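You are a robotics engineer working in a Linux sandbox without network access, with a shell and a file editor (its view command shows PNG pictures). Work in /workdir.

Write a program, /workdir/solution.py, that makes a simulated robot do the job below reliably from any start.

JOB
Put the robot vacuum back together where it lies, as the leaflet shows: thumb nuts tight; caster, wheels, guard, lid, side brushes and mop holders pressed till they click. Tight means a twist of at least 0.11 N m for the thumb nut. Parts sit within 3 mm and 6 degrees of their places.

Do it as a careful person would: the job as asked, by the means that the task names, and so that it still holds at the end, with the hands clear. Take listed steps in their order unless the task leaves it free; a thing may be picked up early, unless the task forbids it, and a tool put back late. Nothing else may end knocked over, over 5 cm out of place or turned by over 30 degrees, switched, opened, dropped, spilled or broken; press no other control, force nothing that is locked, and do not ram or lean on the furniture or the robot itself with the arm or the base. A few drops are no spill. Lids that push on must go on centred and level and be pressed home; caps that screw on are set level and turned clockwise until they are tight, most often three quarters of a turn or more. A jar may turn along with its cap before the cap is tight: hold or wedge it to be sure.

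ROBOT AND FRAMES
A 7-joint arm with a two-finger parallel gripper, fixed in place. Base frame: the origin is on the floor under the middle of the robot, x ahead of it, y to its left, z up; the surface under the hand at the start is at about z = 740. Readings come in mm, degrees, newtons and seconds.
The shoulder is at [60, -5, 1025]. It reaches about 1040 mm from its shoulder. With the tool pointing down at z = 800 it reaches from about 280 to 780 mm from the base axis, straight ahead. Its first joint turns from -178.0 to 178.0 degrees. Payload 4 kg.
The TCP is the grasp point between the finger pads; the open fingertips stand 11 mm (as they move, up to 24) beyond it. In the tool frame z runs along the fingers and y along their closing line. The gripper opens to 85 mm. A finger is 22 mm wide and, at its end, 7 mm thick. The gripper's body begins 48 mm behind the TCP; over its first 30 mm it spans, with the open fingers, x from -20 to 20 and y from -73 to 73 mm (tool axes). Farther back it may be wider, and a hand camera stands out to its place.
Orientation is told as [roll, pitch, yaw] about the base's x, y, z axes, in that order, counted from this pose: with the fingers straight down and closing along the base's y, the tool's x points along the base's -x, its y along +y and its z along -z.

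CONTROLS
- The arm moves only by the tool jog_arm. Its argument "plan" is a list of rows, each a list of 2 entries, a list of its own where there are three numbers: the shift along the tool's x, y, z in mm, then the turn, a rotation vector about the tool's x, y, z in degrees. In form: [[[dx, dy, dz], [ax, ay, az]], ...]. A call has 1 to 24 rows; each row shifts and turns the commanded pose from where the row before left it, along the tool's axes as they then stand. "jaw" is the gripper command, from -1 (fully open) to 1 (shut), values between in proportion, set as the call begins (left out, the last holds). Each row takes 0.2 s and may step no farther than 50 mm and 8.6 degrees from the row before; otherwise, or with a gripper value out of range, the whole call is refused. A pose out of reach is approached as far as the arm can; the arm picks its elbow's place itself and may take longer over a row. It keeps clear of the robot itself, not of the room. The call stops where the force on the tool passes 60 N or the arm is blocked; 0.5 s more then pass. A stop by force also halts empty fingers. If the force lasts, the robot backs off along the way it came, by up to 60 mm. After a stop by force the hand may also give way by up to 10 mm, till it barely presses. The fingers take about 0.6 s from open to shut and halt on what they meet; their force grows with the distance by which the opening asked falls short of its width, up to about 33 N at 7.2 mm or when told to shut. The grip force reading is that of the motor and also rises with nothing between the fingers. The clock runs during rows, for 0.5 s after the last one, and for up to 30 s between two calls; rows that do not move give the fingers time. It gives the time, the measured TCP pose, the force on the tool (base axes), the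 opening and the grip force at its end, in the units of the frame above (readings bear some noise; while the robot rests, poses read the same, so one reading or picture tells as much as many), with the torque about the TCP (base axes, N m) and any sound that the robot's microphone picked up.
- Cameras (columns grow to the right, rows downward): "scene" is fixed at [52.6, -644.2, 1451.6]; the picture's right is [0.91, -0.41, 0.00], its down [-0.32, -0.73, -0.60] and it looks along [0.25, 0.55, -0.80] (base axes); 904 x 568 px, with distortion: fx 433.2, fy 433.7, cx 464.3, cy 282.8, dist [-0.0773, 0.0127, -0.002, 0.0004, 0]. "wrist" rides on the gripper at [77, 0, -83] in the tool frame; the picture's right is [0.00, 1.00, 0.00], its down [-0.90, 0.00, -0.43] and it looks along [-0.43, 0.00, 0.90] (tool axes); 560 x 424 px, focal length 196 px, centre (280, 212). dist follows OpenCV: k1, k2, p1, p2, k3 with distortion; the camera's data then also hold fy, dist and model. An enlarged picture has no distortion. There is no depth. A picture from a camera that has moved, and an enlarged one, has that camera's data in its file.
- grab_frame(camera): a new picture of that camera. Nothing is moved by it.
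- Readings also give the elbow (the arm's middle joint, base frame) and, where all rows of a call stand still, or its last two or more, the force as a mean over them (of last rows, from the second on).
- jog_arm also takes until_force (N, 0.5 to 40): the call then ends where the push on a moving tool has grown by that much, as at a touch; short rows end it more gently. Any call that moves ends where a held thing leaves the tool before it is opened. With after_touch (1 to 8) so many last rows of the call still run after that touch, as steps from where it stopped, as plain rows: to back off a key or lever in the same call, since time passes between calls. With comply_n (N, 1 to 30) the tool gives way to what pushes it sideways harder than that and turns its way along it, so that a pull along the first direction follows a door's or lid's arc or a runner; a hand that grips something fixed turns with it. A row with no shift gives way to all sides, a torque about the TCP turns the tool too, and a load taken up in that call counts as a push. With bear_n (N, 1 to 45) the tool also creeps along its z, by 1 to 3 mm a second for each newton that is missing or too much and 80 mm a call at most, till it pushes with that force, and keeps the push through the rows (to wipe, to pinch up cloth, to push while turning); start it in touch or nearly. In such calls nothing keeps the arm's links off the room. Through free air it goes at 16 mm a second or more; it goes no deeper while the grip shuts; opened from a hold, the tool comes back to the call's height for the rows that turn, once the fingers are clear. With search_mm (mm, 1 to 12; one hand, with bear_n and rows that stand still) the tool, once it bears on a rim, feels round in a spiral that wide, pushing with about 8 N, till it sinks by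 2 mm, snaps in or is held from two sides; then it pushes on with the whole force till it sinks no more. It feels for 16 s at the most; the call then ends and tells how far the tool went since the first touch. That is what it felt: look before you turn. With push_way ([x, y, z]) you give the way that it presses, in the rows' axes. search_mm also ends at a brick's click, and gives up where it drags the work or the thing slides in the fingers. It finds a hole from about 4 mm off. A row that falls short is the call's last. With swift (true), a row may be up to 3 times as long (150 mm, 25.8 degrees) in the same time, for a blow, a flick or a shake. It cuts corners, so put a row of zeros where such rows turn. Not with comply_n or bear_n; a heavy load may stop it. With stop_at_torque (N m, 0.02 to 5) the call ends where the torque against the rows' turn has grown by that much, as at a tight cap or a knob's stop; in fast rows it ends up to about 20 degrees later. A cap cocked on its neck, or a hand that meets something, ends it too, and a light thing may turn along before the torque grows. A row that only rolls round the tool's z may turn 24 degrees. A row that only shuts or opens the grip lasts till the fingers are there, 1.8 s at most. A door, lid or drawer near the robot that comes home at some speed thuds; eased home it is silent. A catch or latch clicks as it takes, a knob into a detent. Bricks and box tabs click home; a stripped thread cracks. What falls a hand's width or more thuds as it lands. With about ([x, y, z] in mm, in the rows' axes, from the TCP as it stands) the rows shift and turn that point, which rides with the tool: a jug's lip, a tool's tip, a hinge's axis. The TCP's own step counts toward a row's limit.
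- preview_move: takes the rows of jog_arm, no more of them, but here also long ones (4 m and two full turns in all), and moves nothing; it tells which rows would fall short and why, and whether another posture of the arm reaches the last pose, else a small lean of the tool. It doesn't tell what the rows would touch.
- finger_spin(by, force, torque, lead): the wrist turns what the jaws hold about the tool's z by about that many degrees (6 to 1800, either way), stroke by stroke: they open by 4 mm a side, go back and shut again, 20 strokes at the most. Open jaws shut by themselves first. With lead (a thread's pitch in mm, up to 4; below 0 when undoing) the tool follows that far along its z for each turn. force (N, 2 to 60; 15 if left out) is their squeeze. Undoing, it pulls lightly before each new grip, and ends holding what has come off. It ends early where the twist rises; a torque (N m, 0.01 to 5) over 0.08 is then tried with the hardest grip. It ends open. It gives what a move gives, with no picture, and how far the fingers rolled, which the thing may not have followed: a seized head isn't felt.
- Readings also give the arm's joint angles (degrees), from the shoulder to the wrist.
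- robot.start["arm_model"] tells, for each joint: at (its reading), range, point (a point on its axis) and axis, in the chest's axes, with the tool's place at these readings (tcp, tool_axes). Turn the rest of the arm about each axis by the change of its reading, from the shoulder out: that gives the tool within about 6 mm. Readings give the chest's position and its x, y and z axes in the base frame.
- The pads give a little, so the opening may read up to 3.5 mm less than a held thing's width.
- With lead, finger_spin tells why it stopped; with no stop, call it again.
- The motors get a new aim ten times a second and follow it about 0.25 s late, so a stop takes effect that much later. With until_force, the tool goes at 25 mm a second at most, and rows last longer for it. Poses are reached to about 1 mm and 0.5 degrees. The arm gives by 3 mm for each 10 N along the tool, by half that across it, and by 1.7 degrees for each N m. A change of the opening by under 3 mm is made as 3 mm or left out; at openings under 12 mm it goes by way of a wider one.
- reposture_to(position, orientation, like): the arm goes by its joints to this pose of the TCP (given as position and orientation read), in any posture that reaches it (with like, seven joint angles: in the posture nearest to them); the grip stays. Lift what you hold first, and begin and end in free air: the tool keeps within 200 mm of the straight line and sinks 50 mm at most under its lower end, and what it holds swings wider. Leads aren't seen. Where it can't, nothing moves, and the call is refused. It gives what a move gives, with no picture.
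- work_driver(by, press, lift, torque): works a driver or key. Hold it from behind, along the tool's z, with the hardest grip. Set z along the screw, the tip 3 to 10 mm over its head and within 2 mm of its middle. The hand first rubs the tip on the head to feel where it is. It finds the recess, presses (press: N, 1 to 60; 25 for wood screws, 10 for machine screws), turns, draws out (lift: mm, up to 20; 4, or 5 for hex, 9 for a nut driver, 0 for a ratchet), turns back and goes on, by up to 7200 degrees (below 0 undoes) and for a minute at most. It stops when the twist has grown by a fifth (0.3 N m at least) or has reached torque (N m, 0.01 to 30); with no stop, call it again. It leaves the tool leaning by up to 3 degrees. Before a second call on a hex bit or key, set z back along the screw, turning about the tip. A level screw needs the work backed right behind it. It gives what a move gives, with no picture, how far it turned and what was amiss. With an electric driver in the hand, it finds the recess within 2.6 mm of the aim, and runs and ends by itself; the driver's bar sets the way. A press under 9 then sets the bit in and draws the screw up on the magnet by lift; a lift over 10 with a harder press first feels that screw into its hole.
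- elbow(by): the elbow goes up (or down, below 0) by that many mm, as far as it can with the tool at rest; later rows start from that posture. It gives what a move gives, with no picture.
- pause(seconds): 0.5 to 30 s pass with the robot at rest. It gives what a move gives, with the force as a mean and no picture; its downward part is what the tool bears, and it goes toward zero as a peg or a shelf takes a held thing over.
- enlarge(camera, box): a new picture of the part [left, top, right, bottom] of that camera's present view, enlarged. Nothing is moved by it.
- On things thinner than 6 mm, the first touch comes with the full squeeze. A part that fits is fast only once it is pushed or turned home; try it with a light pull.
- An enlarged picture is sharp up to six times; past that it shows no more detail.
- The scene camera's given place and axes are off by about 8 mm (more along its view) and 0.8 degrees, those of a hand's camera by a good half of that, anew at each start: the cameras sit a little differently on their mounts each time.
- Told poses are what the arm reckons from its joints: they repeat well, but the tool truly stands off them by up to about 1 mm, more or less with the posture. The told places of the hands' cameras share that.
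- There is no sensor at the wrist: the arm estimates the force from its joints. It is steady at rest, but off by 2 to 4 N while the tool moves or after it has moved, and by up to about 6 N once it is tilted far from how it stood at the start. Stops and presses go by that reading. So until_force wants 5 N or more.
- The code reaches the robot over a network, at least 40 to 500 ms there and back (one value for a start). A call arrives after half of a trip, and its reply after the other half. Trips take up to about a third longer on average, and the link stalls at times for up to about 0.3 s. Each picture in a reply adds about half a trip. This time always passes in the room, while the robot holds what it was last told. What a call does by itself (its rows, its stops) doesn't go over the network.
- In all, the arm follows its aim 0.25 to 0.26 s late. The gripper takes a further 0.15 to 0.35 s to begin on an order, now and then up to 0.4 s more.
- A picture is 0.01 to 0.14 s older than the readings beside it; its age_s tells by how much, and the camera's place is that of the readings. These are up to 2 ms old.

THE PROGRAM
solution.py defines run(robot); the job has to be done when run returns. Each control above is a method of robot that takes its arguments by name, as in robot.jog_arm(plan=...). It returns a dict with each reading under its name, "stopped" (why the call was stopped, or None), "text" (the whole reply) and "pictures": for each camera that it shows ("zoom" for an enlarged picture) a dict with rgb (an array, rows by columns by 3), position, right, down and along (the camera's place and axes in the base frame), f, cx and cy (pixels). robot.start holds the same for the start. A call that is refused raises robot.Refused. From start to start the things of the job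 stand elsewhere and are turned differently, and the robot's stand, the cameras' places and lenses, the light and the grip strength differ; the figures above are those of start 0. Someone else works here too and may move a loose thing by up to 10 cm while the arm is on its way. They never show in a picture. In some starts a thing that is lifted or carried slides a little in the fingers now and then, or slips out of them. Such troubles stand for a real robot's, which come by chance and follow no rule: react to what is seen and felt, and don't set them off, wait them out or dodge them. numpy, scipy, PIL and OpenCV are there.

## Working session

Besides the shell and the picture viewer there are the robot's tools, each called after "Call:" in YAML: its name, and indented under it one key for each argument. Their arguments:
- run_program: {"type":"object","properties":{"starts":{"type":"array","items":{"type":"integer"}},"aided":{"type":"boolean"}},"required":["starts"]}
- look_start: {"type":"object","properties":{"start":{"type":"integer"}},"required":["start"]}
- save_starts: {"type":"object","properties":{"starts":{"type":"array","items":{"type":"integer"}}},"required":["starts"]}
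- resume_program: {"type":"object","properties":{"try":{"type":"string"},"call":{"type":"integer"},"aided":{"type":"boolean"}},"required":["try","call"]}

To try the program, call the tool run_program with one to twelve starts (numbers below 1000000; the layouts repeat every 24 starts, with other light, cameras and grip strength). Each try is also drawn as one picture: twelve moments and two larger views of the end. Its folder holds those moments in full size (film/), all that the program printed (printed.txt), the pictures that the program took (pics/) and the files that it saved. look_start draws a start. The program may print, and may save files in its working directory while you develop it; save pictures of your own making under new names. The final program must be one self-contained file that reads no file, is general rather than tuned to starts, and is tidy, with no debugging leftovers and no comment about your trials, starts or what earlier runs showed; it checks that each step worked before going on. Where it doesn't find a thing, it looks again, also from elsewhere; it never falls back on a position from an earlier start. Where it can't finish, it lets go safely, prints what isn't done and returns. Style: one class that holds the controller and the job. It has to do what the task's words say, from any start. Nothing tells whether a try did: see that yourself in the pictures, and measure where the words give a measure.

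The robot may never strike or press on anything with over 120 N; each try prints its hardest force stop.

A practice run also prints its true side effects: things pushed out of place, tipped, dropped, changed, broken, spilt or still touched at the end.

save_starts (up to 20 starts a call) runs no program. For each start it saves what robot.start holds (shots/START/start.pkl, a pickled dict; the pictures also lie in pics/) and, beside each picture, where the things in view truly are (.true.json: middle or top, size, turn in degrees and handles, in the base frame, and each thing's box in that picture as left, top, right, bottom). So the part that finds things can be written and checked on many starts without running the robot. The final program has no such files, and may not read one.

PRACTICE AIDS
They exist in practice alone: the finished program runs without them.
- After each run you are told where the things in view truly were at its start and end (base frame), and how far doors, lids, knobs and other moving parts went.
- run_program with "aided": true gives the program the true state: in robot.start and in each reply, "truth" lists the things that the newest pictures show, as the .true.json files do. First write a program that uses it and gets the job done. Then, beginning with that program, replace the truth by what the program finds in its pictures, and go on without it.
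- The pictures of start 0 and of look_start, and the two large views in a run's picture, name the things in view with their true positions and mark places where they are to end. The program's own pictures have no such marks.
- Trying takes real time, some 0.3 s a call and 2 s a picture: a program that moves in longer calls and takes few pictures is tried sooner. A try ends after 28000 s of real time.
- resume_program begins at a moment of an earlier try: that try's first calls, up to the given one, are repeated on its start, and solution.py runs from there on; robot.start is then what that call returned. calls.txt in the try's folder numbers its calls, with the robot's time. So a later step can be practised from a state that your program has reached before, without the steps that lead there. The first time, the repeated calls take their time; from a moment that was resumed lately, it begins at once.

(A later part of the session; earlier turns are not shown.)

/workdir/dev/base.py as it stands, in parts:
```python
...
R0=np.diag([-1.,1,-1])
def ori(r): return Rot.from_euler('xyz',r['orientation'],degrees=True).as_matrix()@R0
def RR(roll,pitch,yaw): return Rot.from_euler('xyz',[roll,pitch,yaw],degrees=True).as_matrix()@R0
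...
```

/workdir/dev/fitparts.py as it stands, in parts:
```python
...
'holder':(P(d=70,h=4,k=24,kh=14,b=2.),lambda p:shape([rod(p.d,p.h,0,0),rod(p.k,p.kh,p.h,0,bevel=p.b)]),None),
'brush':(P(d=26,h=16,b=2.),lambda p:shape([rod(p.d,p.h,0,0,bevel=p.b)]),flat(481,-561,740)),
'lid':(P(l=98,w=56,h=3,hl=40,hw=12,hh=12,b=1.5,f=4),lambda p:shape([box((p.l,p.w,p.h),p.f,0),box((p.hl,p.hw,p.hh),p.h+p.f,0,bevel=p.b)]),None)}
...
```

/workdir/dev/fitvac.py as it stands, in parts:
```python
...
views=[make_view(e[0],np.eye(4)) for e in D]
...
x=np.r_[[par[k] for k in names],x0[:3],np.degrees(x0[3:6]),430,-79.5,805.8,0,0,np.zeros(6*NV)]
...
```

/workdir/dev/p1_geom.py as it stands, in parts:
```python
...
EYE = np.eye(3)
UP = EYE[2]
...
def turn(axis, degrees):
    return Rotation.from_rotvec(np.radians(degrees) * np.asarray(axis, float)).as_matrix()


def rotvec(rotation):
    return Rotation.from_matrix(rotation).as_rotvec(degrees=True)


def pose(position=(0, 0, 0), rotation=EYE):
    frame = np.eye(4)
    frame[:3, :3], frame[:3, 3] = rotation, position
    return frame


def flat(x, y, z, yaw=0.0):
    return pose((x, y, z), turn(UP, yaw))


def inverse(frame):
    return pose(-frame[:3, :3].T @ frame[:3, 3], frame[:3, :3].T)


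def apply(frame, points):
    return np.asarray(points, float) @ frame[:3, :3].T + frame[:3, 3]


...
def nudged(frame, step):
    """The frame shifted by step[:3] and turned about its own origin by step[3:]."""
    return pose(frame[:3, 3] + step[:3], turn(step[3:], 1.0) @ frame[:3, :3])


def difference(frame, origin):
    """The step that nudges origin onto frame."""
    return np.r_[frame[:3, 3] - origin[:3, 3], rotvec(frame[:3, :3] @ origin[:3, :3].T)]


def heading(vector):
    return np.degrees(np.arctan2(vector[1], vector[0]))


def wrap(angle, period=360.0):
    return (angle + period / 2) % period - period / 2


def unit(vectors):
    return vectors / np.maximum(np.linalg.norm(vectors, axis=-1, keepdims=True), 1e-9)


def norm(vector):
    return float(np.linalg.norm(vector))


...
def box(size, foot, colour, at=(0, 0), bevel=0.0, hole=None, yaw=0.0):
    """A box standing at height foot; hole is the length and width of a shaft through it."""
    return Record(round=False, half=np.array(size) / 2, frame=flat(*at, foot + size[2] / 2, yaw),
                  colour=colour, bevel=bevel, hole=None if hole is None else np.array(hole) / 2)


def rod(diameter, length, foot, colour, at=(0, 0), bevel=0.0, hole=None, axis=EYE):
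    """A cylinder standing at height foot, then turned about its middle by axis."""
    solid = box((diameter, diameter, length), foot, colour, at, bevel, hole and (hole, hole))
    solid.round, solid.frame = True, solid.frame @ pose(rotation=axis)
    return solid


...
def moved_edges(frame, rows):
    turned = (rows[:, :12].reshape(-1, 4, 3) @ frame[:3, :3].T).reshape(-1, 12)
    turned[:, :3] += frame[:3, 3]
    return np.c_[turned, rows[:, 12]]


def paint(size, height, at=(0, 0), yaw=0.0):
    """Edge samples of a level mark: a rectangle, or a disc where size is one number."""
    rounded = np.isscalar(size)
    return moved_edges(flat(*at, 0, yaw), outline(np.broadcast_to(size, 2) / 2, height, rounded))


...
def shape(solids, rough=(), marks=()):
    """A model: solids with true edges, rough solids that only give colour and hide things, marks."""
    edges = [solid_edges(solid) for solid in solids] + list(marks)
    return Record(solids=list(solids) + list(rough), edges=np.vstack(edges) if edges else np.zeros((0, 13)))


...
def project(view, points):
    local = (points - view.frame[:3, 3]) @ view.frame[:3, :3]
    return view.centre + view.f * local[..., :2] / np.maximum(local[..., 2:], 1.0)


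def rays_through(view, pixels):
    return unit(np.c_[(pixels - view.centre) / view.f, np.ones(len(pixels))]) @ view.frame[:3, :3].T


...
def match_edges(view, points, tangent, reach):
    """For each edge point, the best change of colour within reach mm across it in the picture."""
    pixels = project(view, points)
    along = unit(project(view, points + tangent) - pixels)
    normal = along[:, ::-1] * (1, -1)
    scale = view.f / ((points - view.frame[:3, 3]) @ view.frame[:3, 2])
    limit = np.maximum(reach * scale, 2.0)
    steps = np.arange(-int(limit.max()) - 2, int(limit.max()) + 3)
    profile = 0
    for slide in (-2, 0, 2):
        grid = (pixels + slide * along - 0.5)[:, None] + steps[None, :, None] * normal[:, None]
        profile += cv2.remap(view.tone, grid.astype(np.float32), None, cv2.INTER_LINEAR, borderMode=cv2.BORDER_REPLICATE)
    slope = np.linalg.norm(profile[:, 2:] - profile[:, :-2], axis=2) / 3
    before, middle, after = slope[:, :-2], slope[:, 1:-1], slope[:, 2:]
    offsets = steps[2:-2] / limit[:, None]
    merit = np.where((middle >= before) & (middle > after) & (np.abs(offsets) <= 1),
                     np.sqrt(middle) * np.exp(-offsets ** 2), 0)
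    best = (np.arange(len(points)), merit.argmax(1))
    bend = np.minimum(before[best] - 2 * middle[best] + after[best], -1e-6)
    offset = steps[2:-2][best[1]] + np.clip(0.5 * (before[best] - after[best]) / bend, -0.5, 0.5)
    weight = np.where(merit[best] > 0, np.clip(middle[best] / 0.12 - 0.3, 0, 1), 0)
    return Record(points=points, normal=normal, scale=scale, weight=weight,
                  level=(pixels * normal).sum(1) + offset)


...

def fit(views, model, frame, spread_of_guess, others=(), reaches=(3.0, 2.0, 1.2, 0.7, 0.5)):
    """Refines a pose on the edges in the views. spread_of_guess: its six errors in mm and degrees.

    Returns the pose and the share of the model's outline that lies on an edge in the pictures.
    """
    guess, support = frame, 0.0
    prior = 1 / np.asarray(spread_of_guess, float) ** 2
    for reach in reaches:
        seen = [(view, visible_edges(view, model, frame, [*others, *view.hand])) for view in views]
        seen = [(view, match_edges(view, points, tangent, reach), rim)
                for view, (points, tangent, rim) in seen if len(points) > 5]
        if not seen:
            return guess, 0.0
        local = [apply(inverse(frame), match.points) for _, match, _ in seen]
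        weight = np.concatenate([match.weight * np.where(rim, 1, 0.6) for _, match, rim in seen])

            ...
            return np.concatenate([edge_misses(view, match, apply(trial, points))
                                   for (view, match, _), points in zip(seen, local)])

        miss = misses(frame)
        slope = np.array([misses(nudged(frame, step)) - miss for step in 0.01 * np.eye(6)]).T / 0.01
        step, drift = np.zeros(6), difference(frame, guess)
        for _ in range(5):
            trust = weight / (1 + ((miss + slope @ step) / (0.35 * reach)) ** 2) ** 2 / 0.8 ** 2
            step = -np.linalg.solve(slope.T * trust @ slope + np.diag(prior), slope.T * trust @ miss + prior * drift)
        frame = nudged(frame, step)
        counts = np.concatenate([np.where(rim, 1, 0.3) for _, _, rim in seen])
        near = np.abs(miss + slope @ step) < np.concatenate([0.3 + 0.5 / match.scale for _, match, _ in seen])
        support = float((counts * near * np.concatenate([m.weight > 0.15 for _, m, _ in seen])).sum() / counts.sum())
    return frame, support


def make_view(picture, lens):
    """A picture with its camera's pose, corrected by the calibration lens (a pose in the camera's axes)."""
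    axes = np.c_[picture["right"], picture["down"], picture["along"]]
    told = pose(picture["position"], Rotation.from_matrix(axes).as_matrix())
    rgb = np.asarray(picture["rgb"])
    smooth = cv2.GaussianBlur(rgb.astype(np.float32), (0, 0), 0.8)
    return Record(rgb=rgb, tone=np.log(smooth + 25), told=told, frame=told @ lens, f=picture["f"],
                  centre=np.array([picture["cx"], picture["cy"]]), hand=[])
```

```bash
cd /workdir; cut -c1-135 $(ls -d runs/*|tail -1)/printed.txt | head -58
```

```text
move 11.7 [-0.1 -0.4  1.1] [ 0.3 -0.1 -0. ] [-1.1, -0.6, -1.9] [0.03, -0.17, 0.01] [4.9, 31.2, 22.8, 99.3, -15.1, 52.4, -65.7]
 pause 12.7 [-0.3 -0.3  1.1] [ 0.3 -0.1  0.2] [-1.0, -0.6, -1.8] [0.02, -0.16, 0.01] [4.8, 31.2, 22.8, 99.4, -15.1, 52.4, -65.5]
 pause 13.8 [-0.3 -0.3  1.1] [ 0.3 -0.1  0.2] [-1.1, -0.6, -1.8] [0.02, -0.16, 0.01] [4.8, 31.2, 22.8, 99.4, -15.1, 52.4, -65.5]
 corr 14.5 [0.7 0.3 0.1] [-0.1 -0.   0.2] [-0.3, -0.3, -0.2] [-0.06, -0.07, -0.01] [5.4, 31.4, 23.0, 99.1, -14.7, 52.4, -66.2]
 corr 15.3 [-0.4 -0.3 -0.3] [-0.1  0.1 -0.3] [0.2, -0.2, 1.0] [0.01, -0.01, -0.04] [5.4, 31.4, 23.2, 99.4, -14.8, 52.3, -66.5]
 corr 16.0 [-0.2  0.4 -0.1] [-0.1  0.1  0.2] [-1.5, 0.4, 0.3] [-0.08, -0.26, -0.02] [5.4, 31.4, 23.0, 99.3, -14.7, 52.4, -66.2]
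 corr 16.8 [ 0.4 -1.  -0.3] [ 0.3 -0.1 -0.3] [-0.5, 0.5, -1.1] [-0.11, -0.09, -0.07] [4.9, 31.4, 22.9, 99.2, -15.2, 52.4, -66.0]
 down 17.6 [ 0.4 -0.3  0.3] [ 0.2 -0.1 -0.2] [-0.9, -1.0, -0.2] [0.16, -0.14, -0.02] [5.0, 31.6, 22.8, 99.5, -15.2, 51.9, -65.9]
 down 18.3 [ 0.3 -0.5 -0.7] [ 0.2 -0.  -0.2] [-0.8, 0.1, -0.4] [-0.02, -0.14, 0.06] [4.9, 32.0, 22.7, 99.7, -15.4, 51.5, -65.8]
 down 19.1 [ 0.4 -0.3  0.2] [ 0.2 -0.1 -0.2] [1.0, 0.9, 0.1] [-0.17, 0.11, 0.07] [4.8, 32.1, 22.6, 99.9, -15.5, 51.0, -65.7]
 downf 20.8 [ 0.2 -0.4  0. ] [ 0.2 -0.1 -0.2] [-0.3, -0.1, 0.9] [-0.08, -0.08, 0.14] [4.7, 32.7, 22.4, 100.3, -15.8, 50.1, -65.4]
 downf 22.6 [ 0.6 -0.1 -0.1] [ 0.2 -0.1 -0.2] [-0.8, -0.1, 0.6] [-0.05, -0.15, 0.18] [4.5, 33.3, 22.2, 100.6, -16.1, 49.2, -65.2]
 side 23.3 [0.6 0.  0. ] [ 0.2 -0.1 -0.2] [-0.9, -0.1, 0.6] [-0.04, -0.16, 0.18] [4.6, 33.3, 22.2, 100.6, -16.1, 49.2, -65.2]
 side 24.1 [ 0.3 -0.6  0. ] [ 0.2 -0.1 -0.2] [-0.8, 0.1, -0.9] [-0.06, -0.13, 0.14] [4.4, 33.3, 22.2, 100.7, -16.1, 49.2, -65.0]
 side 24.8 [ 0.4 -0.3  0.1] [ 0.2 -0.1 -0.2] [-0.8, 0.1, -0.8] [-0.06, -0.13, 0.14] [4.4, 33.2, 22.2, 100.7, -16.1, 49.2, -65.0]
 side 25.6 [ 0.4 -0.1  0. ] [ 0.2 -0.1 -0.2] [-0.8, 0.1, -0.8] [-0.07, -0.12, 0.13] [4.4, 33.2, 22.2, 100.7, -16.1, 49.2, -65.0]
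 side 26.3 [0.3 0.1 0. ] [ 0.2 -0.1 -0.2] [-0.8, 0.1, -0.8] [-0.07, -0.13, 0.13] [4.4, 33.2, 22.2, 100.7, -16.1, 49.2, -65.0]
 side 27.1 [0.4 0.3 0. ] [ 0.2 -0.1 -0.2] [-0.8, 0.1, -0.9] [-0.07, -0.13, 0.13] [4.4, 33.2, 22.2, 100.7, -16.1, 49.2, -65.0]
 still 28.2 [0.3 0.3 0. ] [ 0.2 -0.1 -0.2] [-0.9, 0.1, -0.9] [-0.06, -0.13, 0.13] [4.4, 33.2, 22.2, 100.7, -16.1, 49.2, -65.0]
move 31.2 [ 0.3 -0.5 -0.3] [-0.2 -0.1  0.2] [1.1, -0.4, -0.2] [0.08, 0.12, -0.07] [-15.7, 10.8, 1.9, 131.5, -0.4, 37.5, 18.1]
 pause 32.2 [ 0.  -0.5 -0.4] [-0.2 -0.1  0.2] [0.1, 0.5, -0.1] [-0.05, 0.01, -0.08] [-15.8, 10.8, 1.9, 131.5, -0.4, 37.5, 18.0]
 pause 33.3 [ 0.  -0.5 -0.4] [-0.2 -0.1  0.2] [0.1, 0.5, -0.1] [-0.05, 0.02, -0.08] [-15.8, 10.8, 1.9, 131.5, -0.4, 37.5, 18.0]
 corr 34.0 [-0.1 -0.4  0.8] [-0.2 -0.1  0.2] [0.2, -0.7, -0.9] [0.07, 0.03, -0.12] [-15.7, 10.7, 1.9, 131.4, -0.4, 37.8, 18.0]
 corr 34.8 [-0.7  0.2 -0.9] [ 0.5  0.1 -0.2] [0.5, 0.3, -0.2] [-0.06, 0.1, -0.06] [-16.3, 11.1, 1.8, 131.3, -1.3, 37.9, 18.9]
 corr 35.5 [ 0.4 -0.2  0.2] [-0.2 -0.2 -0.3] [0.6, 1.2, -0.1] [-0.22, 0.12, -0.06] [-15.6, 10.8, 1.9, 131.4, -0.4, 37.6, 17.5]
 corr 36.3 [ 0.4 -0.2  0.3] [-0.   0.3  0.3] [-1.0, 0.1, -1.0] [-0.04, -0.11, -0.04] [-15.7, 11.1, 1.8, 131.0, -0.5, 38.3, 18.2]
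 down 37.1 [ 0.8 -0.2  0.3] [-0.   0.3  0.3] [-1.8, 0.8, -1.1] [-0.16, -0.18, 0.06] [-15.7, 11.5, 1.8, 131.3, -0.5, 37.5, 18.2]
 down 37.8 [-0.1  0.2 -0.4] [-0.   0.4  0.3] [-1.1, -0.4, -0.8] [0.04, -0.14, 0.12] [-15.7, 12.0, 1.8, 131.7, -0.5, 36.7, 18.2]
 down 38.6 [0.3 0.1 0.2] [-0.   0.3  0.3] [-1.4, -0.5, 0.3] [-0.01, -0.21, 0.09] [-15.7, 12.3, 1.8, 131.9, -0.5, 36.1, 18.2]
 downf 40.3 [0.  0.  0.4] [-0.   0.3  0.3] [-1.6, 0.4, 1.1] [-0.16, -0.27, 0.1] [-15.8, 13.2, 1.8, 132.4, -0.6, 34.7, 18.3]
 downf 42.1 [ 0.5  0.  -0.1] [-0.   0.3  0.3] [-0.2, 0.5, -1.0] [-0.19, -0.12, 0.06] [-15.8, 14.2, 1.8, 132.9, -0.7, 33.2, 18.3]
 side 42.8 [0.4 0.  0.1] [-0.   0.3  0.3] [-0.2, 0.6, -1.0] [-0.19, -0.11, 0.07] [-15.8, 14.2, 1.8, 132.9, -0.7, 33.2, 18.3]
 side 43.6 [0.2 0.  0.1] [-0.   0.3  0.3] [-0.2, 0.6, -0.9] [-0.19, -0.11, 0.07] [-15.8, 14.2, 1.8, 132.9, -0.7, 33.2, 18.3]
 side 44.3 [0.  0.  0.1] [-0.   0.3  0.3] [-0.2, 0.5, -1.0] [-0.19, -0.12, 0.07] [-15.8, 14.2, 1.8, 132.9, -0.7, 33.2, 18.3]
 side 45.1 [-0.2  0.   0.1] [-0.   0.3  0.3] [-0.1, 0.5, -0.9] [-0.18, -0.1, 0.07] [-15.8, 14.2, 1.8, 132.9, -0.7, 33.2, 18.3]
 side 45.8 [ 0.4 -0.5  0.2] [-0.   0.3  0.3] [-0.8, -0.2, -1.3] [-0.12, -0.18, 0.02] [-15.8, 14.3, 1.8, 132.8, -0.7, 33.3, 18.4]
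 side 46.6 [0.5 0.6 0.2] [-0.   0.3  0.3] [-0.8, -1.2, -0.8] [-0.01, -0.21, -0.01] [-15.6, 14.3, 1.7, 132.8, -0.7, 33.2, 18.1]
 still 47.7 [0.5 0.6 0.2] [-0.   0.3  0.3] [-0.8, -1.2, -0.8] [0.0, -0.21, -0.01] [-15.7, 14.3, 1.7, 132.8, -0.7, 33.2, 18.2]
move 50.7 [ 0.4 -0.6  0.3] [-0.  -0.2 -0.1] [-0.9, -1.3, 0.8] [0.1, -0.18, 0.06] [-10.2, 23.5, -22.6, 114.0, 12.7, 44.6, 70.1]
 pause 51.8 [ 0.5 -0.6  0.3] [-0.  -0.2 -0.1] [-0.2, 0.0, -0.9] [-0.08, -0.09, 0.05] [-10.2, 23.5, -22.6, 113.9, 12.7, 44.7, 70.1]
 pause 52.8 [ 0.5 -0.6  0.4] [-0.  -0.2 -0.1] [-0.2, 0.0, -0.9] [-0.07, -0.08, 0.06] [-10.1, 23.5, -22.6, 113.9, 12.7, 44.7, 70.1]
 corr 53.5 [-0.5 -0.3  0.2] [-0.  -0.2 -0.1] [-0.3, -0.3, -1.4] [0.03, -0.12, 0.03] [-10.1, 23.4, -22.6, 114.1, 12.6, 44.6, 70.0]
 corr 54.3 [ 0.5  0.1 -0.2] [ 0.2  0.3 -0.1] [-1.0, -0.2, -0.9] [0.02, -0.14, -0.07] [-10.3, 23.8, -22.7, 113.5, 12.4, 45.3, 70.4]
 corr 55.0 [ 0.5  0.  -0.2] [-0.5  0.  -0.1] [-0.5, -1.2, -1.7] [0.15, -0.05, -0.04] [-9.4, 23.7, -22.3, 113.7, 13.1, 45.1, 69.4]
 corr 55.8 [-1.1  0.   0.1] [-0.  -0.2 -0.1] [0.3, 0.1, -0.6] [0.03, 0.04, -0.01] [-10.1, 23.4, -22.6, 114.2, 12.6, 44.5, 70.0]
 down 56.6 [-0.4 -0.2  0.5] [0.2 0.2 0.5] [-0.7, -0.5, 0.2] [0.02, -0.1, 0.06] [-10.3, 24.0, -22.8, 114.0, 12.6, 44.6, 70.7]
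 down 57.3 [-0.5 -0.1 -0.3] [0.2 0.3 0.4] [0.4, 0.2, 0.1] [0.0, 0.05, 0.16] [-10.2, 24.4, -22.6, 114.2, 12.9, 44.0, 70.4]
 down 58.1 [-0.3 -0.4  0.1] [0.2 0.2 0.4] [0.0, 1.0, -0.1] [-0.12, -0.01, 0.15] [-10.1, 24.7, -22.5, 114.4, 13.1, 43.5, 70.3]
 downf 59.8 [-0.8 -0.5 -0.3] [0.2 0.2 0.4] [0.1, 0.7, 1.4] [-0.14, 0.06, 0.07] [-9.8, 25.4, -22.1, 115.0, 13.5, 42.3, 69.8]
 downf 61.6 [-0.8  0.4 -0.3] [0.2 0.2 0.4] [-2.2, -0.4, -1.0] [0.07, -0.26, 0.07] [-9.3, 26.0, -21.8, 115.4, 14.0, 41.3, 69.3]
 side 62.3 [-0.3 -0.1  0.2] [0.2 0.2 0.4] [-1.8, 0.2, -0.7] [-0.02, -0.24, 0.03] [-9.4, 26.0, -21.9, 115.3, 14.0, 41.4, 69.4]
 side 63.1 [-0.3 -0.2  0.2] [0.2 0.2 0.4] [-1.8, 0.2, -0.6] [-0.03, -0.25, 0.03] [-9.4, 26.0, -21.9, 115.3, 14.0, 41.4, 69.4]
 side 63.8 [-0.4 -0.4  0.2] [0.2 0.2 0.4] [-1.8, 0.1, -0.6] [-0.03, -0.25, 0.04] [-9.4, 26.0, -21.9, 115.3, 14.0, 41.4, 69.4]
 side 64.6 [-0.3 -0.7  0.2] [0.2 0.2 0.4] [-1.8, 0.1, -0.6] [-0.03, -0.25, 0.03] [-9.4, 26.0, -21.9, 115.3, 14.0, 41.4, 69.4]
 side 65.3 [-0.6  0.1  0.1] [0.2 0.2 0.4] [-0.6, -0.4, -0.1] [0.03, -0.11, -0.03] [-9.3, 26.0, -21.9, 115.3, 14.0, 41.3, 69.3]
 side 66.1 [-0.4 -0.5  0.2] [0.2 0.2 0.4] [-0.4, 0.3, -0.1] [-0.06, -0.1, -0.04] [-9.3, 26.0, -21.9, 115.3, 14.0, 41.3, 69.3]
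 still 67.2 [-0.4 -0.5  0.1] [0.2 0.2 0.4] [-0.4, 0.3, -0.1] [-0.06, -0.09, -0.05] [-9.3, 26.0, -21.9, 115.3, 14.0, 41.3, 69.3]
.......................................................................................................................................
```

```bash
cd /workdir; cat > dev/truth.py <<'E'
import json,numpy as np
def truth(s):
    T={}
    for c in('scene','wrist'):
        for t in json.load(open(f'/workdir/shots/{s}/pics/000_{c}.true.json'))['things']: T[(t['name'],tuple(t['centre']))]=t
    return list(T.values())
E
python3 - <<'E'
import sys; sys.path.insert(0,'dev')
from truth import *
rel=[]
for s in list(range(27))+[30]:
    T=truth(s); v=[t for t in T if 'vacuum' in t['name']][0]
    far=[(t['name'][:12],int(np.hypot(t['centre'][0]-60,t['centre'][1])),t['centre'][:2]) for t in T if not 200<np.hypot(t['centre'][0]-60,t['centre'][1])<700]
    print(s,v['centre'][:2],v['yaw'],'side:',''.join(t['name'][0] for t in T if t['tilt']),set(t['name'] for t in T)-set(t['name'] for t in truth(0)),far)
    rel+=[np.array(t['centre'][:2])-v['centre'][:2] for t in T]
rel=np.array(rel); print(rel.min(0),rel.max(0))
E
```

```text
0 [430.0, -80.0] -90.0 side: bdd set() [('thumb nut', 175, [229.0, 49.0])]
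1 [580.0, 20.0] -90.0 side: bdd set() [('battery pack', 759, [559.0, 572.0]), ('battery cove', 702, [622.0, 421.0]), ('mop pad', 815, [816.0, -305.0]), ('thumb nut', 884, [866.0, 364.0]), ('drive wheel', 728, [742.0, 255.0]), ('drive wheel', 874, [802.0, 462.0])]
2 [470.0, -28.0] -93.0 side: bdd set() [('battery cove', 716, [728.0, 259.0]), ('mop pad', 702, [658.0, -369.0]), ('drive wheel', 772, [718.0, 405.0])]
3 [406.0, -36.0] -90.0 side: bdd set() [('thumb nut', 700, [608.0, 437.0])]
4 [567.0, 210.0] -89.0 side: bdd set() [('battery pack', 864, [763.0, 503.0]), ('battery cove', 899, [642.0, 686.0]), ('thumb nut', 775, [696.0, 443.0]), ('thumb nut', 827, [672.0, 557.0]), ('drive wheel', 700, [588.0, 460.0]), ('drive wheel', 850, [383.0, 787.0])]
5 [467.0, -77.0] -90.0 side: bdd set() [('water cartri', 806, [640.0, -561.0]), ('mop pad', 728, [551.0, -538.0])]
6 [588.0, -74.0] -178.0 side: bdd set() [('battery pack', 735, [665.0, 419.0]), ('mop pad', 729, [710.0, -331.0]), ('mop pad', 754, [683.0, -426.0])]
7 [487.0, 215.0] -89.0 side: bdd set() [('water cartri', 728, [787.0, -45.0]), ('dust cassett', 196, [256.0, 3.0]), ('thumb nut', 853, [422.0, 773.0]), ('thumb nut', 791, [306.0, 752.0]), ('ball caster', 718, [253.0, 692.0]), ('drive wheel', 711, [583.0, 483.0]), ('drive wheel', 858, [667.0, 607.0])]
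8 [505.0, -71.0] -89.0 side: bdd set() [('water cartri', 748, [511.0, -597.0]), ('mop pad', 812, [738.0, -448.0])]
9 [518.0, 175.0] -89.0 side: bdd set() [('water cartri', 713, [679.0, -355.0]), ('thumb nut', 855, [716.0, 549.0]), ('thumb nut', 809, [497.0, 681.0]), ('drive wheel', 712, [627.0, 432.0]), ('drive wheel', 777, [595.0, 564.0])]
10 [477.0, -176.0] -89.0 side: dd set() [('water cartri', 807, [510.0, -671.0]), ('mop pad', 777, [665.0, -488.0])]
11 [421.0, -37.0] -89.0 side: bdd set() [('water cartri', 744, [574.0, -538.0]), ('mop pad', 718, [710.0, -305.0]), ('thumb nut', 737, [724.0, 320.0])]
12 [430.0, -30.0] -90.0 side: bdd set() [('mop pad', 730, [687.0, -374.0]), ('drive wheel', 706, [660.0, 373.0])]
13 [561.0, -84.0] -91.0 side: bdd set() [('mop pad', 719, [705.0, -319.0]), ('mop pad', 816, [765.0, -411.0]), ('drive wheel', 718, [756.0, 178.0]), ('drive wheel', 733, [713.0, 334.0])]
14 [396.0, -60.0] -91.0 side: bd set() [('water cartri', 723, [580.0, -503.0]), ('pleated filt', 806, [744.0, -427.0])]
15 [530.0, -30.0] -90.0 side: bdd set() [('mop pad', 727, [738.0, -265.0]), ('mop pad', 764, [726.0, -375.0]), ('thumb nut', 854, [850.0, 325.0]), ('drive wheel', 713, [736.0, 227.0])]
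16 [524.0, 18.0] -93.0 side: bdd set() [('battery cove', 782, [613.0, 554.0]), ('mop pad', 716, [698.0, -327.0]), ('drive wheel', 805, [823.0, 258.0]), ('drive wheel', 791, [739.0, 406.0])]
17 [514.0, -75.0] -90.0 side: bdd set() [('battery cove', 744, [651.0, 453.0]), ('foam filter', 770, [708.0, -417.0]), ('mop pad', 707, [702.0, -298.0]), ('mop pad', 987, [834.0, -614.0]), ('drive wheel', 718, [759.0, 167.0])]
18 [405.0, -125.0] -90.0 side: bdd set() [('water cartri', 728, [682.0, -379.0]), ('foam filter', 731, [332.0, -679.0]), ('mop pad', 724, [561.0, -524.0])]
19 [530.0, 20.0] -90.0 side: bdd set() [('battery pack', 857, [855.0, 321.0]), ('ball caster', 708, [431.0, 604.0]), ('drive wheel', 794, [667.0, 513.0])]
20 [467.0, -87.0] -93.0 side: bdd set() [('pleated filt', 706, [458.0, -584.0])]
21 [389.0, -290.0] -135.0 side: bdd set() [('thumb nut', 732, [779.0, -140.0]), ('thumb nut', 719, [779.0, 9.0])]
22 [430.0, 20.0] -90.0 side: bdd set() [('battery cove', 705, [506.0, 547.0]), ('mop pad', 777, [744.0, -370.0])]
23 [478.0, -84.0] -91.0 side: bdd set() [('water cartri', 701, [395.0, -616.0]), ('foam filter', 771, [643.0, -506.0]), ('mop pad', 769, [756.0, -328.0])]
24 [430.0, -80.0] -90.0 side: bdd set() [('thumb nut', 175, [229.0, 49.0])]
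25 [580.0, 20.0] -90.0 side: bdd set() [('battery pack', 759, [559.0, 572.0]), ('battery cove', 702, [622.0, 421.0]), ('mop pad', 815, [816.0, -305.0]), ('thumb nut', 884, [866.0, 364.0]), ('drive wheel', 728, [742.0, 255.0]), ('drive wheel', 874, [802.0, 462.0])]
26 [470.0, -28.0] -93.0 side: bdd set() [('battery cove', 716, [728.0, 259.0]), ('mop pad', 702, [658.0, -369.0]), ('drive wheel', 772, [718.0, 405.0])]
30 [588.0, -74.0] -178.0 side: bdd set() [('battery pack', 735, [665.0, 419.0]), ('mop pad', 729, [710.0, -331.0]), ('mop pad', 754, [683.0, -426.0])]
[-412. -554.] [390. 584.]
```

```bash
cd /workdir; python3 - <<'E'
s=open('dev/p1_geom.py').read()
s=s.replace("""    before, middle, after = slope[:, :-2], slope[:, 1:-1], slope[:, 2:]
    offsets = steps[2:-2] / limit[:, None]
    merit = np.where((middle >= before) & (middle > after) & (np.abs(offsets) <= 1),
                     np.sqrt(middle) * np.exp(-offsets ** 2), 0)""","""    before, middle, after = slope[:, :-2], slope[:, 1:-1], slope[:, 2:]
    contrast = middle / (profile[:, 2:-2].mean(2) / 3 + 25)
    offsets = steps[2:-2] / limit[:, None]
    merit = np.where((middle >= before) & (middle > after) & (np.abs(offsets) <= 1),
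                     np.sqrt(contrast) * np.exp(-offsets ** 2), 0)""")
s=s.replace("np.clip(middle[best] / 0.12 - 0.3, 0, 1)","np.clip(contrast[best] / 0.12 - 0.3, 0, 1)")
s=s.replace("cv2.remap(view.tone,","cv2.remap(view.smooth,").replace("tone=np.log(smooth + 25)","smooth=smooth")
s=s.replace('''def fit(views, model, frame, spread_of_guess, others=(), reaches=(3.0, 2.0, 1.2, 0.7, 0.5)):
    """Refines a pose on the edges in the views. spread_of_guess: its six errors in mm and degrees.
''','''def fit(views, model, frame, doubt, others=(), reaches=(3.0, 2.0, 1.2, 0.7, 0.5), axes=EYE):
    """Refines a pose on the edges in the views; doubt holds its six errors along and about axes.
''')
s=s.replace("    prior = 1 / np.asarray(spread_of_guess, float) ** 2\n","    basis = np.kron(np.eye(2), axes)\n    prior = basis / np.square(doubt) @ basis.T\n")
s=s.replace("slope + np.diag(prior), slope.T * trust @ miss + prior * drift)","slope + prior, slope.T * trust @ miss + prior @ drift)")
open('dev/p1_geom.py','w').write(s)
E
python3 dev/fitvac.py | sed -n 6,8p; sed -i 's/flat(481,-561,740)/flat(478.5,-569.5,740)/' dev/fitparts.py; python3 dev/fitparts.py battery cover roller guard nut caster wheel cassette foam pleated pad cartridge holder brush lid
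cat > /tmp/l.py <<'E'
import sys,json,pickle; sys.path.insert(0,'dev')
from p1_geom import *
from PIL import Image
x0=np.load('dev/lens0.npy'); lens=nudged(np.eye(4),x0[:6])
def V(f):
    j=json.load(open(f+'.json')); j['rgb']=np.array(Image.open(f+'.png').convert('RGB')); return make_view(j,lens)
v=V('runs/004_start0/pics/002_wrist')
# corners in the rotated 6x mosaic
W=Image.new('RGB',(3360,2544))
x1,y1=(180-47)*6+1735,(90-35)*6+1327
C=np.array([(442,1021),(1683,991),(1665,114),(433,124)]); uv=np.c_[x1-C[:,0],y1-C[:,1]]/6
r=rays_through(v,uv); o=v.frame[:3,3]
def f(x):
    F=flat(x[0],x[1],741,x[2])@pose(rotation=turn((0,1,0),x[3])); P=apply(F,[(0,x[4]/2,0),(0,-x[4]/2,0),(0,-x[4]/2,x[5]),(0,x[4]/2,x[5])]); return (project(v,P)-uv).ravel()
q=least_squares(f,[700,-80,0,30,400,280]); print(q.x,q.fun)
E
python3 /tmp/l.py
```

```text
0.6 0.06147361618009435
{'cu': 132.14, 'cl': 31.0, 'cw': 31.01, 'bu': 80.05, 'bl': 38.91, 'bw': 77.1, 'gl': 74.61, 'gw': 187.41, 'gu': -0.31, 'wl': 88.98, 'ww': 37.04, 'wv': 127.18, 'wu': -0.03, 'tu': -58.11, 'tl': 26.98, 'tw': 71.08, 'du': -109.18, 'dl': 57.04, 'dw': 99.12, 'yu': 96.16, 'yv': 106.1, 'yd': 31.9, 'mu': -86.97, 'mv': 93.04, 'md': 39.75, 'qu': 131.38, 'qv': 36.01, 'ql': 17.3, 'qw': 15.9, 'rl': 53.87, 'rw': 137.9, 'rd': 3.82, 'el': 29.0, 'ew': 165.08, 'k1u': 137.72, 'k1v': 58.42, 'k2u': 60.9, 'k2v': 136.6, 'k3u': -131.96, 'k3v': 70.2, 'kl': 6.58, 'kw': 15.58, 'k1a': 23.06, 'k2a': 66.04, 'k3a': 152.03}
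[ -2.253  -0.46   -1.474  -0.096   0.235  -0.039 430.236 -79.488 806.171  -0.007  -0.005]
battery {'l': 76.31, 'w': 38.19, 'h': 30.38, 'b': 1.76, 'll': 54.59, 'lw': 20.76} [-0.19 -0.07 -0.11] res 0.054 [506.8 141.9 740. ]
cover {'l': 125.94, 'w': 49.33, 'h': 4.09, 'hl': 40.2, 'hw': 12.22, 'hh': 11.4, 'b': 1.79, 'hx': 51.06, 'hd': 7.69} [-0.16 -0.2  -0.19] res 0.116 [445.8 337.8 740. ]
roller {'e': 11.79, 'w': 27.64, 'h': 21.52, 'x': 76.08, 'b': 0.63, 'f': 0.62} [0.42 0.45 0.38] res 0.095 [266.4 226.4 740. ]
guard {'l': 185.7, 'w': 73.27, 'h': 4.77, 'il': 134.6, 'iw': 39.13, 'tl': 36.36, 'tw': 9.19, 'th': 11.65, 'ty': 24.53, 'b': 1.94} [ 0.59  0.06 -0.07] res 0.134 [353.6 226.1 740. ]
nut {'d': 22.46, 'h': 12.19, 'i': 6.45} [0.21 0.47 0.  ] res 0.15 [524.2 286.5 740. ]
caster {'l': 30.22, 'w': 30.14, 'h': 30.16, 'b': 1.66} [-0.03  0.29  0.11] res 0.029 [368.1 409.  755. ]
wheel {'l': 35.91, 'w': 88.28, 'h': 30.23, 'b': 1.64, 'd': 58.8, 't': 18.12, 'c': 32.85, 'hd': 37.29, 'ht': 20.67} [-0.48  0.47  0.01] res 0.07 [552.5 274.5 758. ]
cassette {'l': 98.0, 'w': 55.96, 'h': 40.41, 'il': 75.39, 'iw': 44.02, 'b': 0.8} [0.4  1.02 0.23] res 0.082 [ 296.4 -309.   740. ]
foam {'l': 74.46, 'w': 42.42, 'h': 12.51, 'b': 2.1} [-0.17  1.21  0.14] res 0.055 [ 388.8 -318.8  740. ]
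pleated {'l': 74.23, 'w': 42.16, 'h': 14.68, 'b': 2.14, 'll': 66.17, 'lw': 34.14} [0.01 0.44 0.46] res 0.027 [ 333.  -449.6  740. ]
pad {'d': 58.73, 'h': 12.46, 'i': 25.44} [0.36 0.67 0.  ] res 0.085 [ 585.4 -441.3  740. ]
cartridge {'l': 70.29, 'w': 26.21, 'h': 32.21, 'b': 1.8, 'd': 13.77, 'ch': 0.73} [0.65 0.99 0.32] res 0.037 [ 392.7 -607.   740. ]
holder {'d': 72.62, 'h': 3.52, 'k': 24.06, 'kh': 12.19, 'b': 1.14} [-0.59  0.58  0.  ] res 0.108 [ 483.5 -432.5  740. ]
brush {'d': 27.04, 'h': 16.41, 'b': 1.5} [-0.45 -0.67  0.  ] res 0.104 [ 478.1 -570.2  740. ]
98.52983260491605 56.29885811395772
lid {'l': 97.56, 'w': 55.79, 'h': 3.33, 'hl': 39.36, 'hw': 12.31, 'hh': 11.62, 'b': 1.94, 'f': 3.79} [-0.05 -0.03 -0.22] res 0.071 [ 287.  -542.5  740. ]
[ 693.55869058 -154.03593029    1.83074841   30.16880434  426.76853038
  304.46049274] [ 0.03413834 -0.01731273  0.01687434  0.01703637 -0.01652338  0.00691386
 -0.0348741  -0.00609821]
```

```bash
cd /workdir; cat > dev/p2_things.py <<'E'
from p1_geom import *  #DEV


# ---------------------------------------------------------------- the things of the job

WOOD, DARK, LIGHT, RED, YELLOW, GREEN, TEAL, SKY, BLUE, PURPLE, MIXED, UNSEEN = range(12)
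ALONG_X, ALONG_Y = turn(EYE[1], 90), turn(EYE[0], 90)
BOTH = (1, -1)
DECK_HEIGHT = 66.0

# The vacuum's frame lies in the middle of its deck, with x toward the caster.
STUDS = [(80, 51 * side) for side in BOTH]
BRUSH_PEGS = [(96, 106 * side) for side in BOTH]
MOP_PEGS = [(-87, 93 * side) for side in BOTH]
WHEEL_BAYS = [(0, 127 * side) for side in BOTH]
POCKETS = [((31, 31), (132, 0)), ((39, 77), (80, 0)), ((27, 71), (-58, 0)), ((57, 99), (-109, 0)),
           *[((89, 37), at) for at in WHEEL_BAYS]]
SENSORS = [((x, y * side), yaw * side) for x, y, yaw in ((137.6, 58.4, 23), (60.8, 136.5, 66), (-131.8, 70.1, 152))
           for side in BOTH]
VACUUM = shape(
    [],
    [rod(330, DECK_HEIGHT - 0.5, -DECK_HEIGHT, MIXED), *[rod(6, 14, 0, MIXED, at) for at in STUDS],
     *[rod(10, 9, 0, MIXED, at) for at in BRUSH_PEGS + MOP_PEGS]],
    [*[paint(size, 0, at) for size, at in POCKETS], paint((74.7, 187.2), 0), paint((53.8, 137.8), -3.8),
     *[paint(31.9, 0.3, at) for at in BRUSH_PEGS], *[paint(39.8, 0.3, at) for at in MOP_PEGS],
     *[paint((6.6, 15.6), 0.3, at, yaw) for at, yaw in SENSORS]])

# The leaflet's frame lies in the middle of its front foot, with x toward the wall.
LEAFLET_SIZE, LEAFLET_LEAN = (427.0, 304.0), 30.0
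LEAFLET_FACE = pose(rotation=turn(EYE[1], LEAFLET_LEAN - 90)) @ pose((LEAFLET_SIZE[1] / 2, 0, 0))
LEAFLET = shape([], [box((*LEAFLET_SIZE[::-1], 3), -3, MIXED), box((150, LEAFLET_SIZE[0], 255), 0, MIXED, (227, 0))],
                [moved_edges(LEAFLET_FACE, paint(LEAFLET_SIZE[::-1], 0))])
LEAFLET.solids[0].frame = LEAFLET_FACE @ LEAFLET.solids[0].frame

# A part's frame lies in the middle of its underside, with x along its length.
SHAPES = {
    "water cartridge": shape([box((70.1, 26.1, 32.1), 0, SKY, bevel=1.6)], [rod(14, 1, 32, LIGHT)], [paint(13.8, 32.8)]),
    "ball caster": shape([box((30.1, 30.1, 30.1), 0, LIGHT, bevel=1.6)], [rod(23, 6, 30, MIXED), rod(16, 5, 36, MIXED)]),
    "battery pack": shape([box((76.1, 38.1, 30.1), 0, BLUE, bevel=1.6)], [box((54.5, 20.7, 0.3), 30, MIXED)],
                          [paint((54.5, 20.7), 30.2)]),
    "battery cover": shape([box((126, 49.6, 3.5), 0, DARK), box((40, 12, 11.7), 3.5, DARK, bevel=1.6)], [],
                           [paint(7.6, 3.5, (51 * side, 0)) for side in BOTH]),
    "thumb nut": shape([rod(22.2, 12, 0, YELLOW, hole=6.4)]),
    "brush roller": shape([box((12, 28, 22), 0, YELLOW, (76 * side, 0), 1.2) for side in BOTH],
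                          [rod(26, 138, 14 - 69, RED, axis=ALONG_X)]),
    "roller guard": shape([box((185.9, 73.7, 4), 0, DARK, hole=(134.3, 38.6)),
                           *[box((36.1, 9.1, 12), 4, MIXED, (0, 24.5 * side), 1.6) for side in BOTH]]),
    "dust cassette": shape([box((98, 56, 40.1), 0, PURPLE, bevel=0.8, hole=(75.3, 43.8))], [box((76, 44, 4), 0, PURPLE)]),
    "foam filter": shape([box((74.2, 42.2, 12.1), 0, DARK, bevel=1.8)]),
    "pleated filter": shape([box((74.1, 42.1, 14.2), 0, GREEN, bevel=1.8)], [box((66, 34, 0.4), 14, LIGHT)],
                            [paint((66.1, 34.1), 14.3)]),
    "cassette lid": shape([box((97.8, 55.9, 3), 4, PURPLE), box((39.7, 12.1, 11.8), 7, PURPLE, bevel=1.6)],
                          [box((74, 42, 4), 0, PURPLE)]),
    "side brush": shape([rod(27, 16, 0, YELLOW, bevel=1.5),
                         *[box((10, 6, 4), 1, YELLOW, turn(UP, yaw)[:2, 0] * 18, 1, yaw=yaw) for yaw in (0, 120, 240)]],
                        [box((16, 4, 2), 1, MIXED, turn(UP, yaw)[:2, 0] * 31, yaw=yaw) for yaw in (0, 120, 240)]),
    "drive wheel": shape([box((88.1, 36, 30.1), 0, DARK, bevel=1.6), rod(58.6, 18, 33 - 9, DARK, axis=ALONG_Y),
                          rod(37.3, 20.4, 33 - 10.2, LIGHT, axis=ALONG_Y)]),
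    "mop holder": shape([rod(72.4, 3.3, 0, TEAL), rod(24, 12.2, 3.3, TEAL, bevel=1.2)]),
    "mop pad": shape([rod(58.4, 13.5, 0, LIGHT, bevel=0.8, hole=25.4)]),
}


# ---------------------------------------------------------------- the arm and its hand

FLIP = np.diag([1.0, -1.0, -1.0])
OPEN = 85.0


def pointing(side, lean=0.0):
    """Tool axes with the camera toward the heading side and the fingers leaning that way from straight down."""
    return turn(UP, side) @ turn(EYE[1], -lean) @ FLIP


def fingertip(opening):
    """How far the fingertips stand beyond the TCP; they swing on links as the hand opens."""
    return np.sqrt(57.15 ** 2 - (opening / 2 - 5.5) ** 2) - 32.9


def hand_shape(opening):
    """What of the hand hides things from its camera, in the tool frame."""
    tip, inner = fingertip(opening), opening / 2
    return shape([], [box((76, 90, 40), -100, UNSEEN), *[
        box((width, thick, tall), tip - back - tall, UNSEEN, (0, side * (inner + gap + thick / 2)))
        for width, thick, tall, back, gap in ((22, 7.5, 38, 0, 0), (22, 16, 26, 13, 0), (40, 76 - inner, 70, 33, -3))
        for side in BOTH]])


def hand_balls(opening):
    """Balls (x, y, z, radius) in the tool frame that cover the hand and the wrist."""
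    tip, inner = fingertip(opening), opening / 2
    balls = [(x, side * (inner + out), tip - back, radius) for side in BOTH
             for x, out, back, radius in ((-8, 3.5, 3.5, 3.5), (0, 3.5, 3.5, 3.5), (8, 3.5, 3.5, 3.5), (-6, 5, 13, 6),
                                          (6, 5, 13, 6), (-4, 8, 25, 9), (4, 8, 25, 9), (-6, 11, 42, 14), (6, 11, 42, 14))]
    balls += [(0, y, -66, 22) for y in (-52, -20, 20, 52)] + [(0, 0, z, 46) for z in range(-112, -330, -35)]
    return np.array(balls + [(84, 0, -98, 27), (62, 28, -165, 32), (62, -28, -165, 32), (-46, 0, -125, 24)])


def arm_sizes(start):
    model = start["arm_model"]
    joints = np.array(model["point"]) + start["chest position"]
    return Record(shoulder=np.r_[joints[0, :2], joints[1, 2]], upper=norm(joints[3] - joints[1]),
                  fore=norm(joints[5] - joints[3]), hand=norm(np.array(model["tcp"]) - model["point"][5]))


def posture(arm, tool):
    """Joint angles with the elbow straight up, or None where the pose is not comfortably reached."""
    line = tool[:3, 3] - arm.hand * tool[:3, 2] - arm.shoulder
    reach = norm(line)
    if not 255 < reach < arm.upper + arm.fore - 7 or norm(line[:2]) < 150:
        return None
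    lift = np.degrees(np.arccos(line[2] / reach) - np.arccos(
        (arm.upper ** 2 + reach ** 2 - arm.fore ** 2) / (2 * arm.upper * reach)))
    elbow = np.degrees(np.arccos((reach ** 2 - arm.upper ** 2 - arm.fore ** 2) / (2 * arm.upper * arm.fore)))
    wrist = (turn(UP, heading(line)) @ turn(EYE[1], lift + elbow)).T @ tool[:3, :3]
    roll, bend = -heading(wrist[:, 2]), np.degrees(np.arccos(np.clip(wrist[2, 2], -1, 1)))
    spin = wrap(180 - heading(wrist[2, :2] * (-1, 1)))
    if abs(roll) > 110 or not 10 < bend < 112 or abs(spin) > 160:
        return None
    return np.array([heading(line), lift, 0, elbow, roll, bend, spin])


def around_shoulder(arm, tool):
    """A pose as bearing, radius, height, lean (two angles) and twist, all seen from the shoulder."""
    line = tool[:3, 3] - arm.shoulder
    axes = turn(UP, -heading(line)) @ tool[:3, :3]
    lean = unit(np.cross(-UP, axes[:, 2])) * np.degrees(np.arccos(np.clip(-axes[2, 2], -1, 1)))
    return np.r_[heading(line), norm(line[:2]), line[2], lean[:2], heading(turn(-lean, 1.0) @ axes[:, 0])]


def from_shoulder(arm, numbers):
    bearing = turn(UP, numbers[0])
    return pose(arm.shoulder + bearing @ (numbers[1], 0, numbers[2]),
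                bearing @ turn(np.r_[numbers[3:5], 0], 1.0) @ pointing(numbers[5]))


def swing(arm, start, goal):
    """Poses from start to goal round the shoulder, twisting the way that the last joint allows."""
    first, last = around_shoulder(arm, start), around_shoulder(arm, goal)
    change = last - first
    travel = norm(np.r_[np.radians(change[0]) * max(first[1], last[1]), change[1:3]])
    count = int(max(travel / 44, norm(np.r_[change[3:5], abs(change[0]) + abs(change[5])]) / 7.5)) + 1
    return [from_shoulder(arm, first + change * (k + 1) / count) for k in range(count)]


def straight(start, goal, stride=44.0):
    change = difference(goal, start)
    count = int(max(norm(change[:3]) / stride, norm(change[3:]) / 7.5)) + 1
    return [nudged(start, change * (k + 1) / count) for k in range(count)]
E
cat > dev/collect.py <<'E'
from p2_things import *
import pickle
class A:
    def __init__(s,robot):
        s.robot=robot; s.state=robot.start; s.arm=arm_sizes(robot.start); s.aim=s.tool
        s.mount=inverse(s.tool)@make_view(robot.start['pictures']['wrist'],np.eye(4)).told
    @property
    def tool(s): return pose(s.state['position'],Rotation.from_euler('xyz',s.state['orientation'],degrees=True).as_matrix()@np.diag([-1.,1,-1]))
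    def follow(s,poses,**k):
        for i in range(0,len(poses),24):
            rows=[]
            for p in poses[i:i+24]:
                d=inverse(s.aim)@p; rows.append([d[:3,3].tolist(),rotvec(d[:3,:3]).tolist()]); s.aim=p
            s.state=s.robot.jog_arm(plan=rows,**k)
            e=difference(s.tool,s.aim)
            if norm(e)>3: print('off',e.round(1),s.state['text']); s.aim=s.tool
    def viewpoint(s,P,D,twist=0,leans=(0,10,-10,20,-20,30,40,50)):
        az=heading(P-s.arm.shoulder)
        for b in leans:
            R=turn(turn(UP,az)[:,1],-b)@pointing(az+twist,10.5)
            ray=turn(turn(UP,az)[:,1],-b)@-UP
            T=pose(P-D*ray-R@s.mount[:3,3],R)
            if posture(s.arm,T) is not None: return T
    def zoom(s,P,size):
        cam=s.tool@s.mount; loc=apply(inverse(cam),P); uv=np.array([280,212])+195.8*loc[:2]/loc[2]
        k=np.clip(424/(195.8*size/loc[2]),1,6); h=np.array([280,212])/k; uv=np.clip(uv,h,np.array([560,424])-h)
        return s.robot.enlarge(camera='wrist',box=[int(round(v)) for v in np.r_[uv-h,uv+h]])['pictures']['zoom']
def run(robot):
    a=A(robot); D={'start':robot.start,'tiles':[],'cal':[]}
    T=pose((430,0,1130),pointing(0,10)); q=posture(a.arm,T)
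    a.state=robot.reposture_to(position=T[:3,3].tolist(),orientation=Rotation.from_matrix(T[:3,:3]@np.diag([-1.,1,-1])).as_euler('xyz',degrees=True).tolist(),like=q.tolist()); a.aim=T
    D['first']=robot.grab_frame(camera='wrist')['pictures']['wrist']
    V=[t for t in robot.start['truth'] if 'vacuum' in t['name']][0]; D['truth']=robot.start['truth']; V=np.r_[V['centre'][:2],806]
    for d,tw,b in ((380,0,0),(290,100,-10),(290,-100,-10),(290,0,28),(290,-60,25),(290,60,25)):
        T=a.viewpoint(V,d,tw,(b,b*.5,0,10,-10,20))
        a.follow(swing(a.arm,a.aim,T)+[T]); D['cal'].append((a.zoom(V,340),a.tool))
    for j,y in enumerate((-480,-240,0,240,480)):
        for x in (330,560,800)[::1 if j%2 else -1]:
            P=np.array([x,V[1]+y,745]); T=a.viewpoint(P,440)
            if T is None: print('no view',P); continue
            a.follow(swing(a.arm,a.aim,T)+[T]); D['tiles'].append((a.zoom(P,390),a.tool))
    pickle.dump(D,open('data.pkl','wb'))
E
cat > solution.py <<'E'
import sys; sys.path.insert(0,'/workdir/dev')
from collect import run
E
python3 - <<'E'
import sys,pickle; sys.path.insert(0,'dev')
from p2_things import *
st=pickle.load(open('shots/0/start.pkl','rb')); arm=arm_sizes(st); print(arm)
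R0=np.diag([-1.,1,-1])
for p,o in (([490.6,67.4,903.9],[0.1,-29.3,77.7]),([450.5,192.9,904.8],[-0.2,-29.8,-42.4]),([458.1,126.6,914.8],[-0.1,15.6,-162.2])):
    T=pose(p,Rotation.from_euler('xyz',o,degrees=True).as_matrix()@R0); print(posture(arm,T).round(1),np.abs(from_shoulder(arm,around_shoulder(arm,T))-T).max())
E
```

```text
namespace(shoulder=array([6.0100e+01, 1.0000e-01, 1.0246e+03]), upper=420.79070807231466, fore=314.4320912375199, hand=309.5000161550884)
[-11.5  26.7   0.  109.5 -39.2  50.8 -63.6] 4.440892098500626e-16
[ 47.   26.7   0.  109.5  39.7  51.1  63.1] 2.842170943040401e-14
[ 17.5  14.9   0.  119.1  -0.4  30.4   0.6] 5.684341886080802e-14
```

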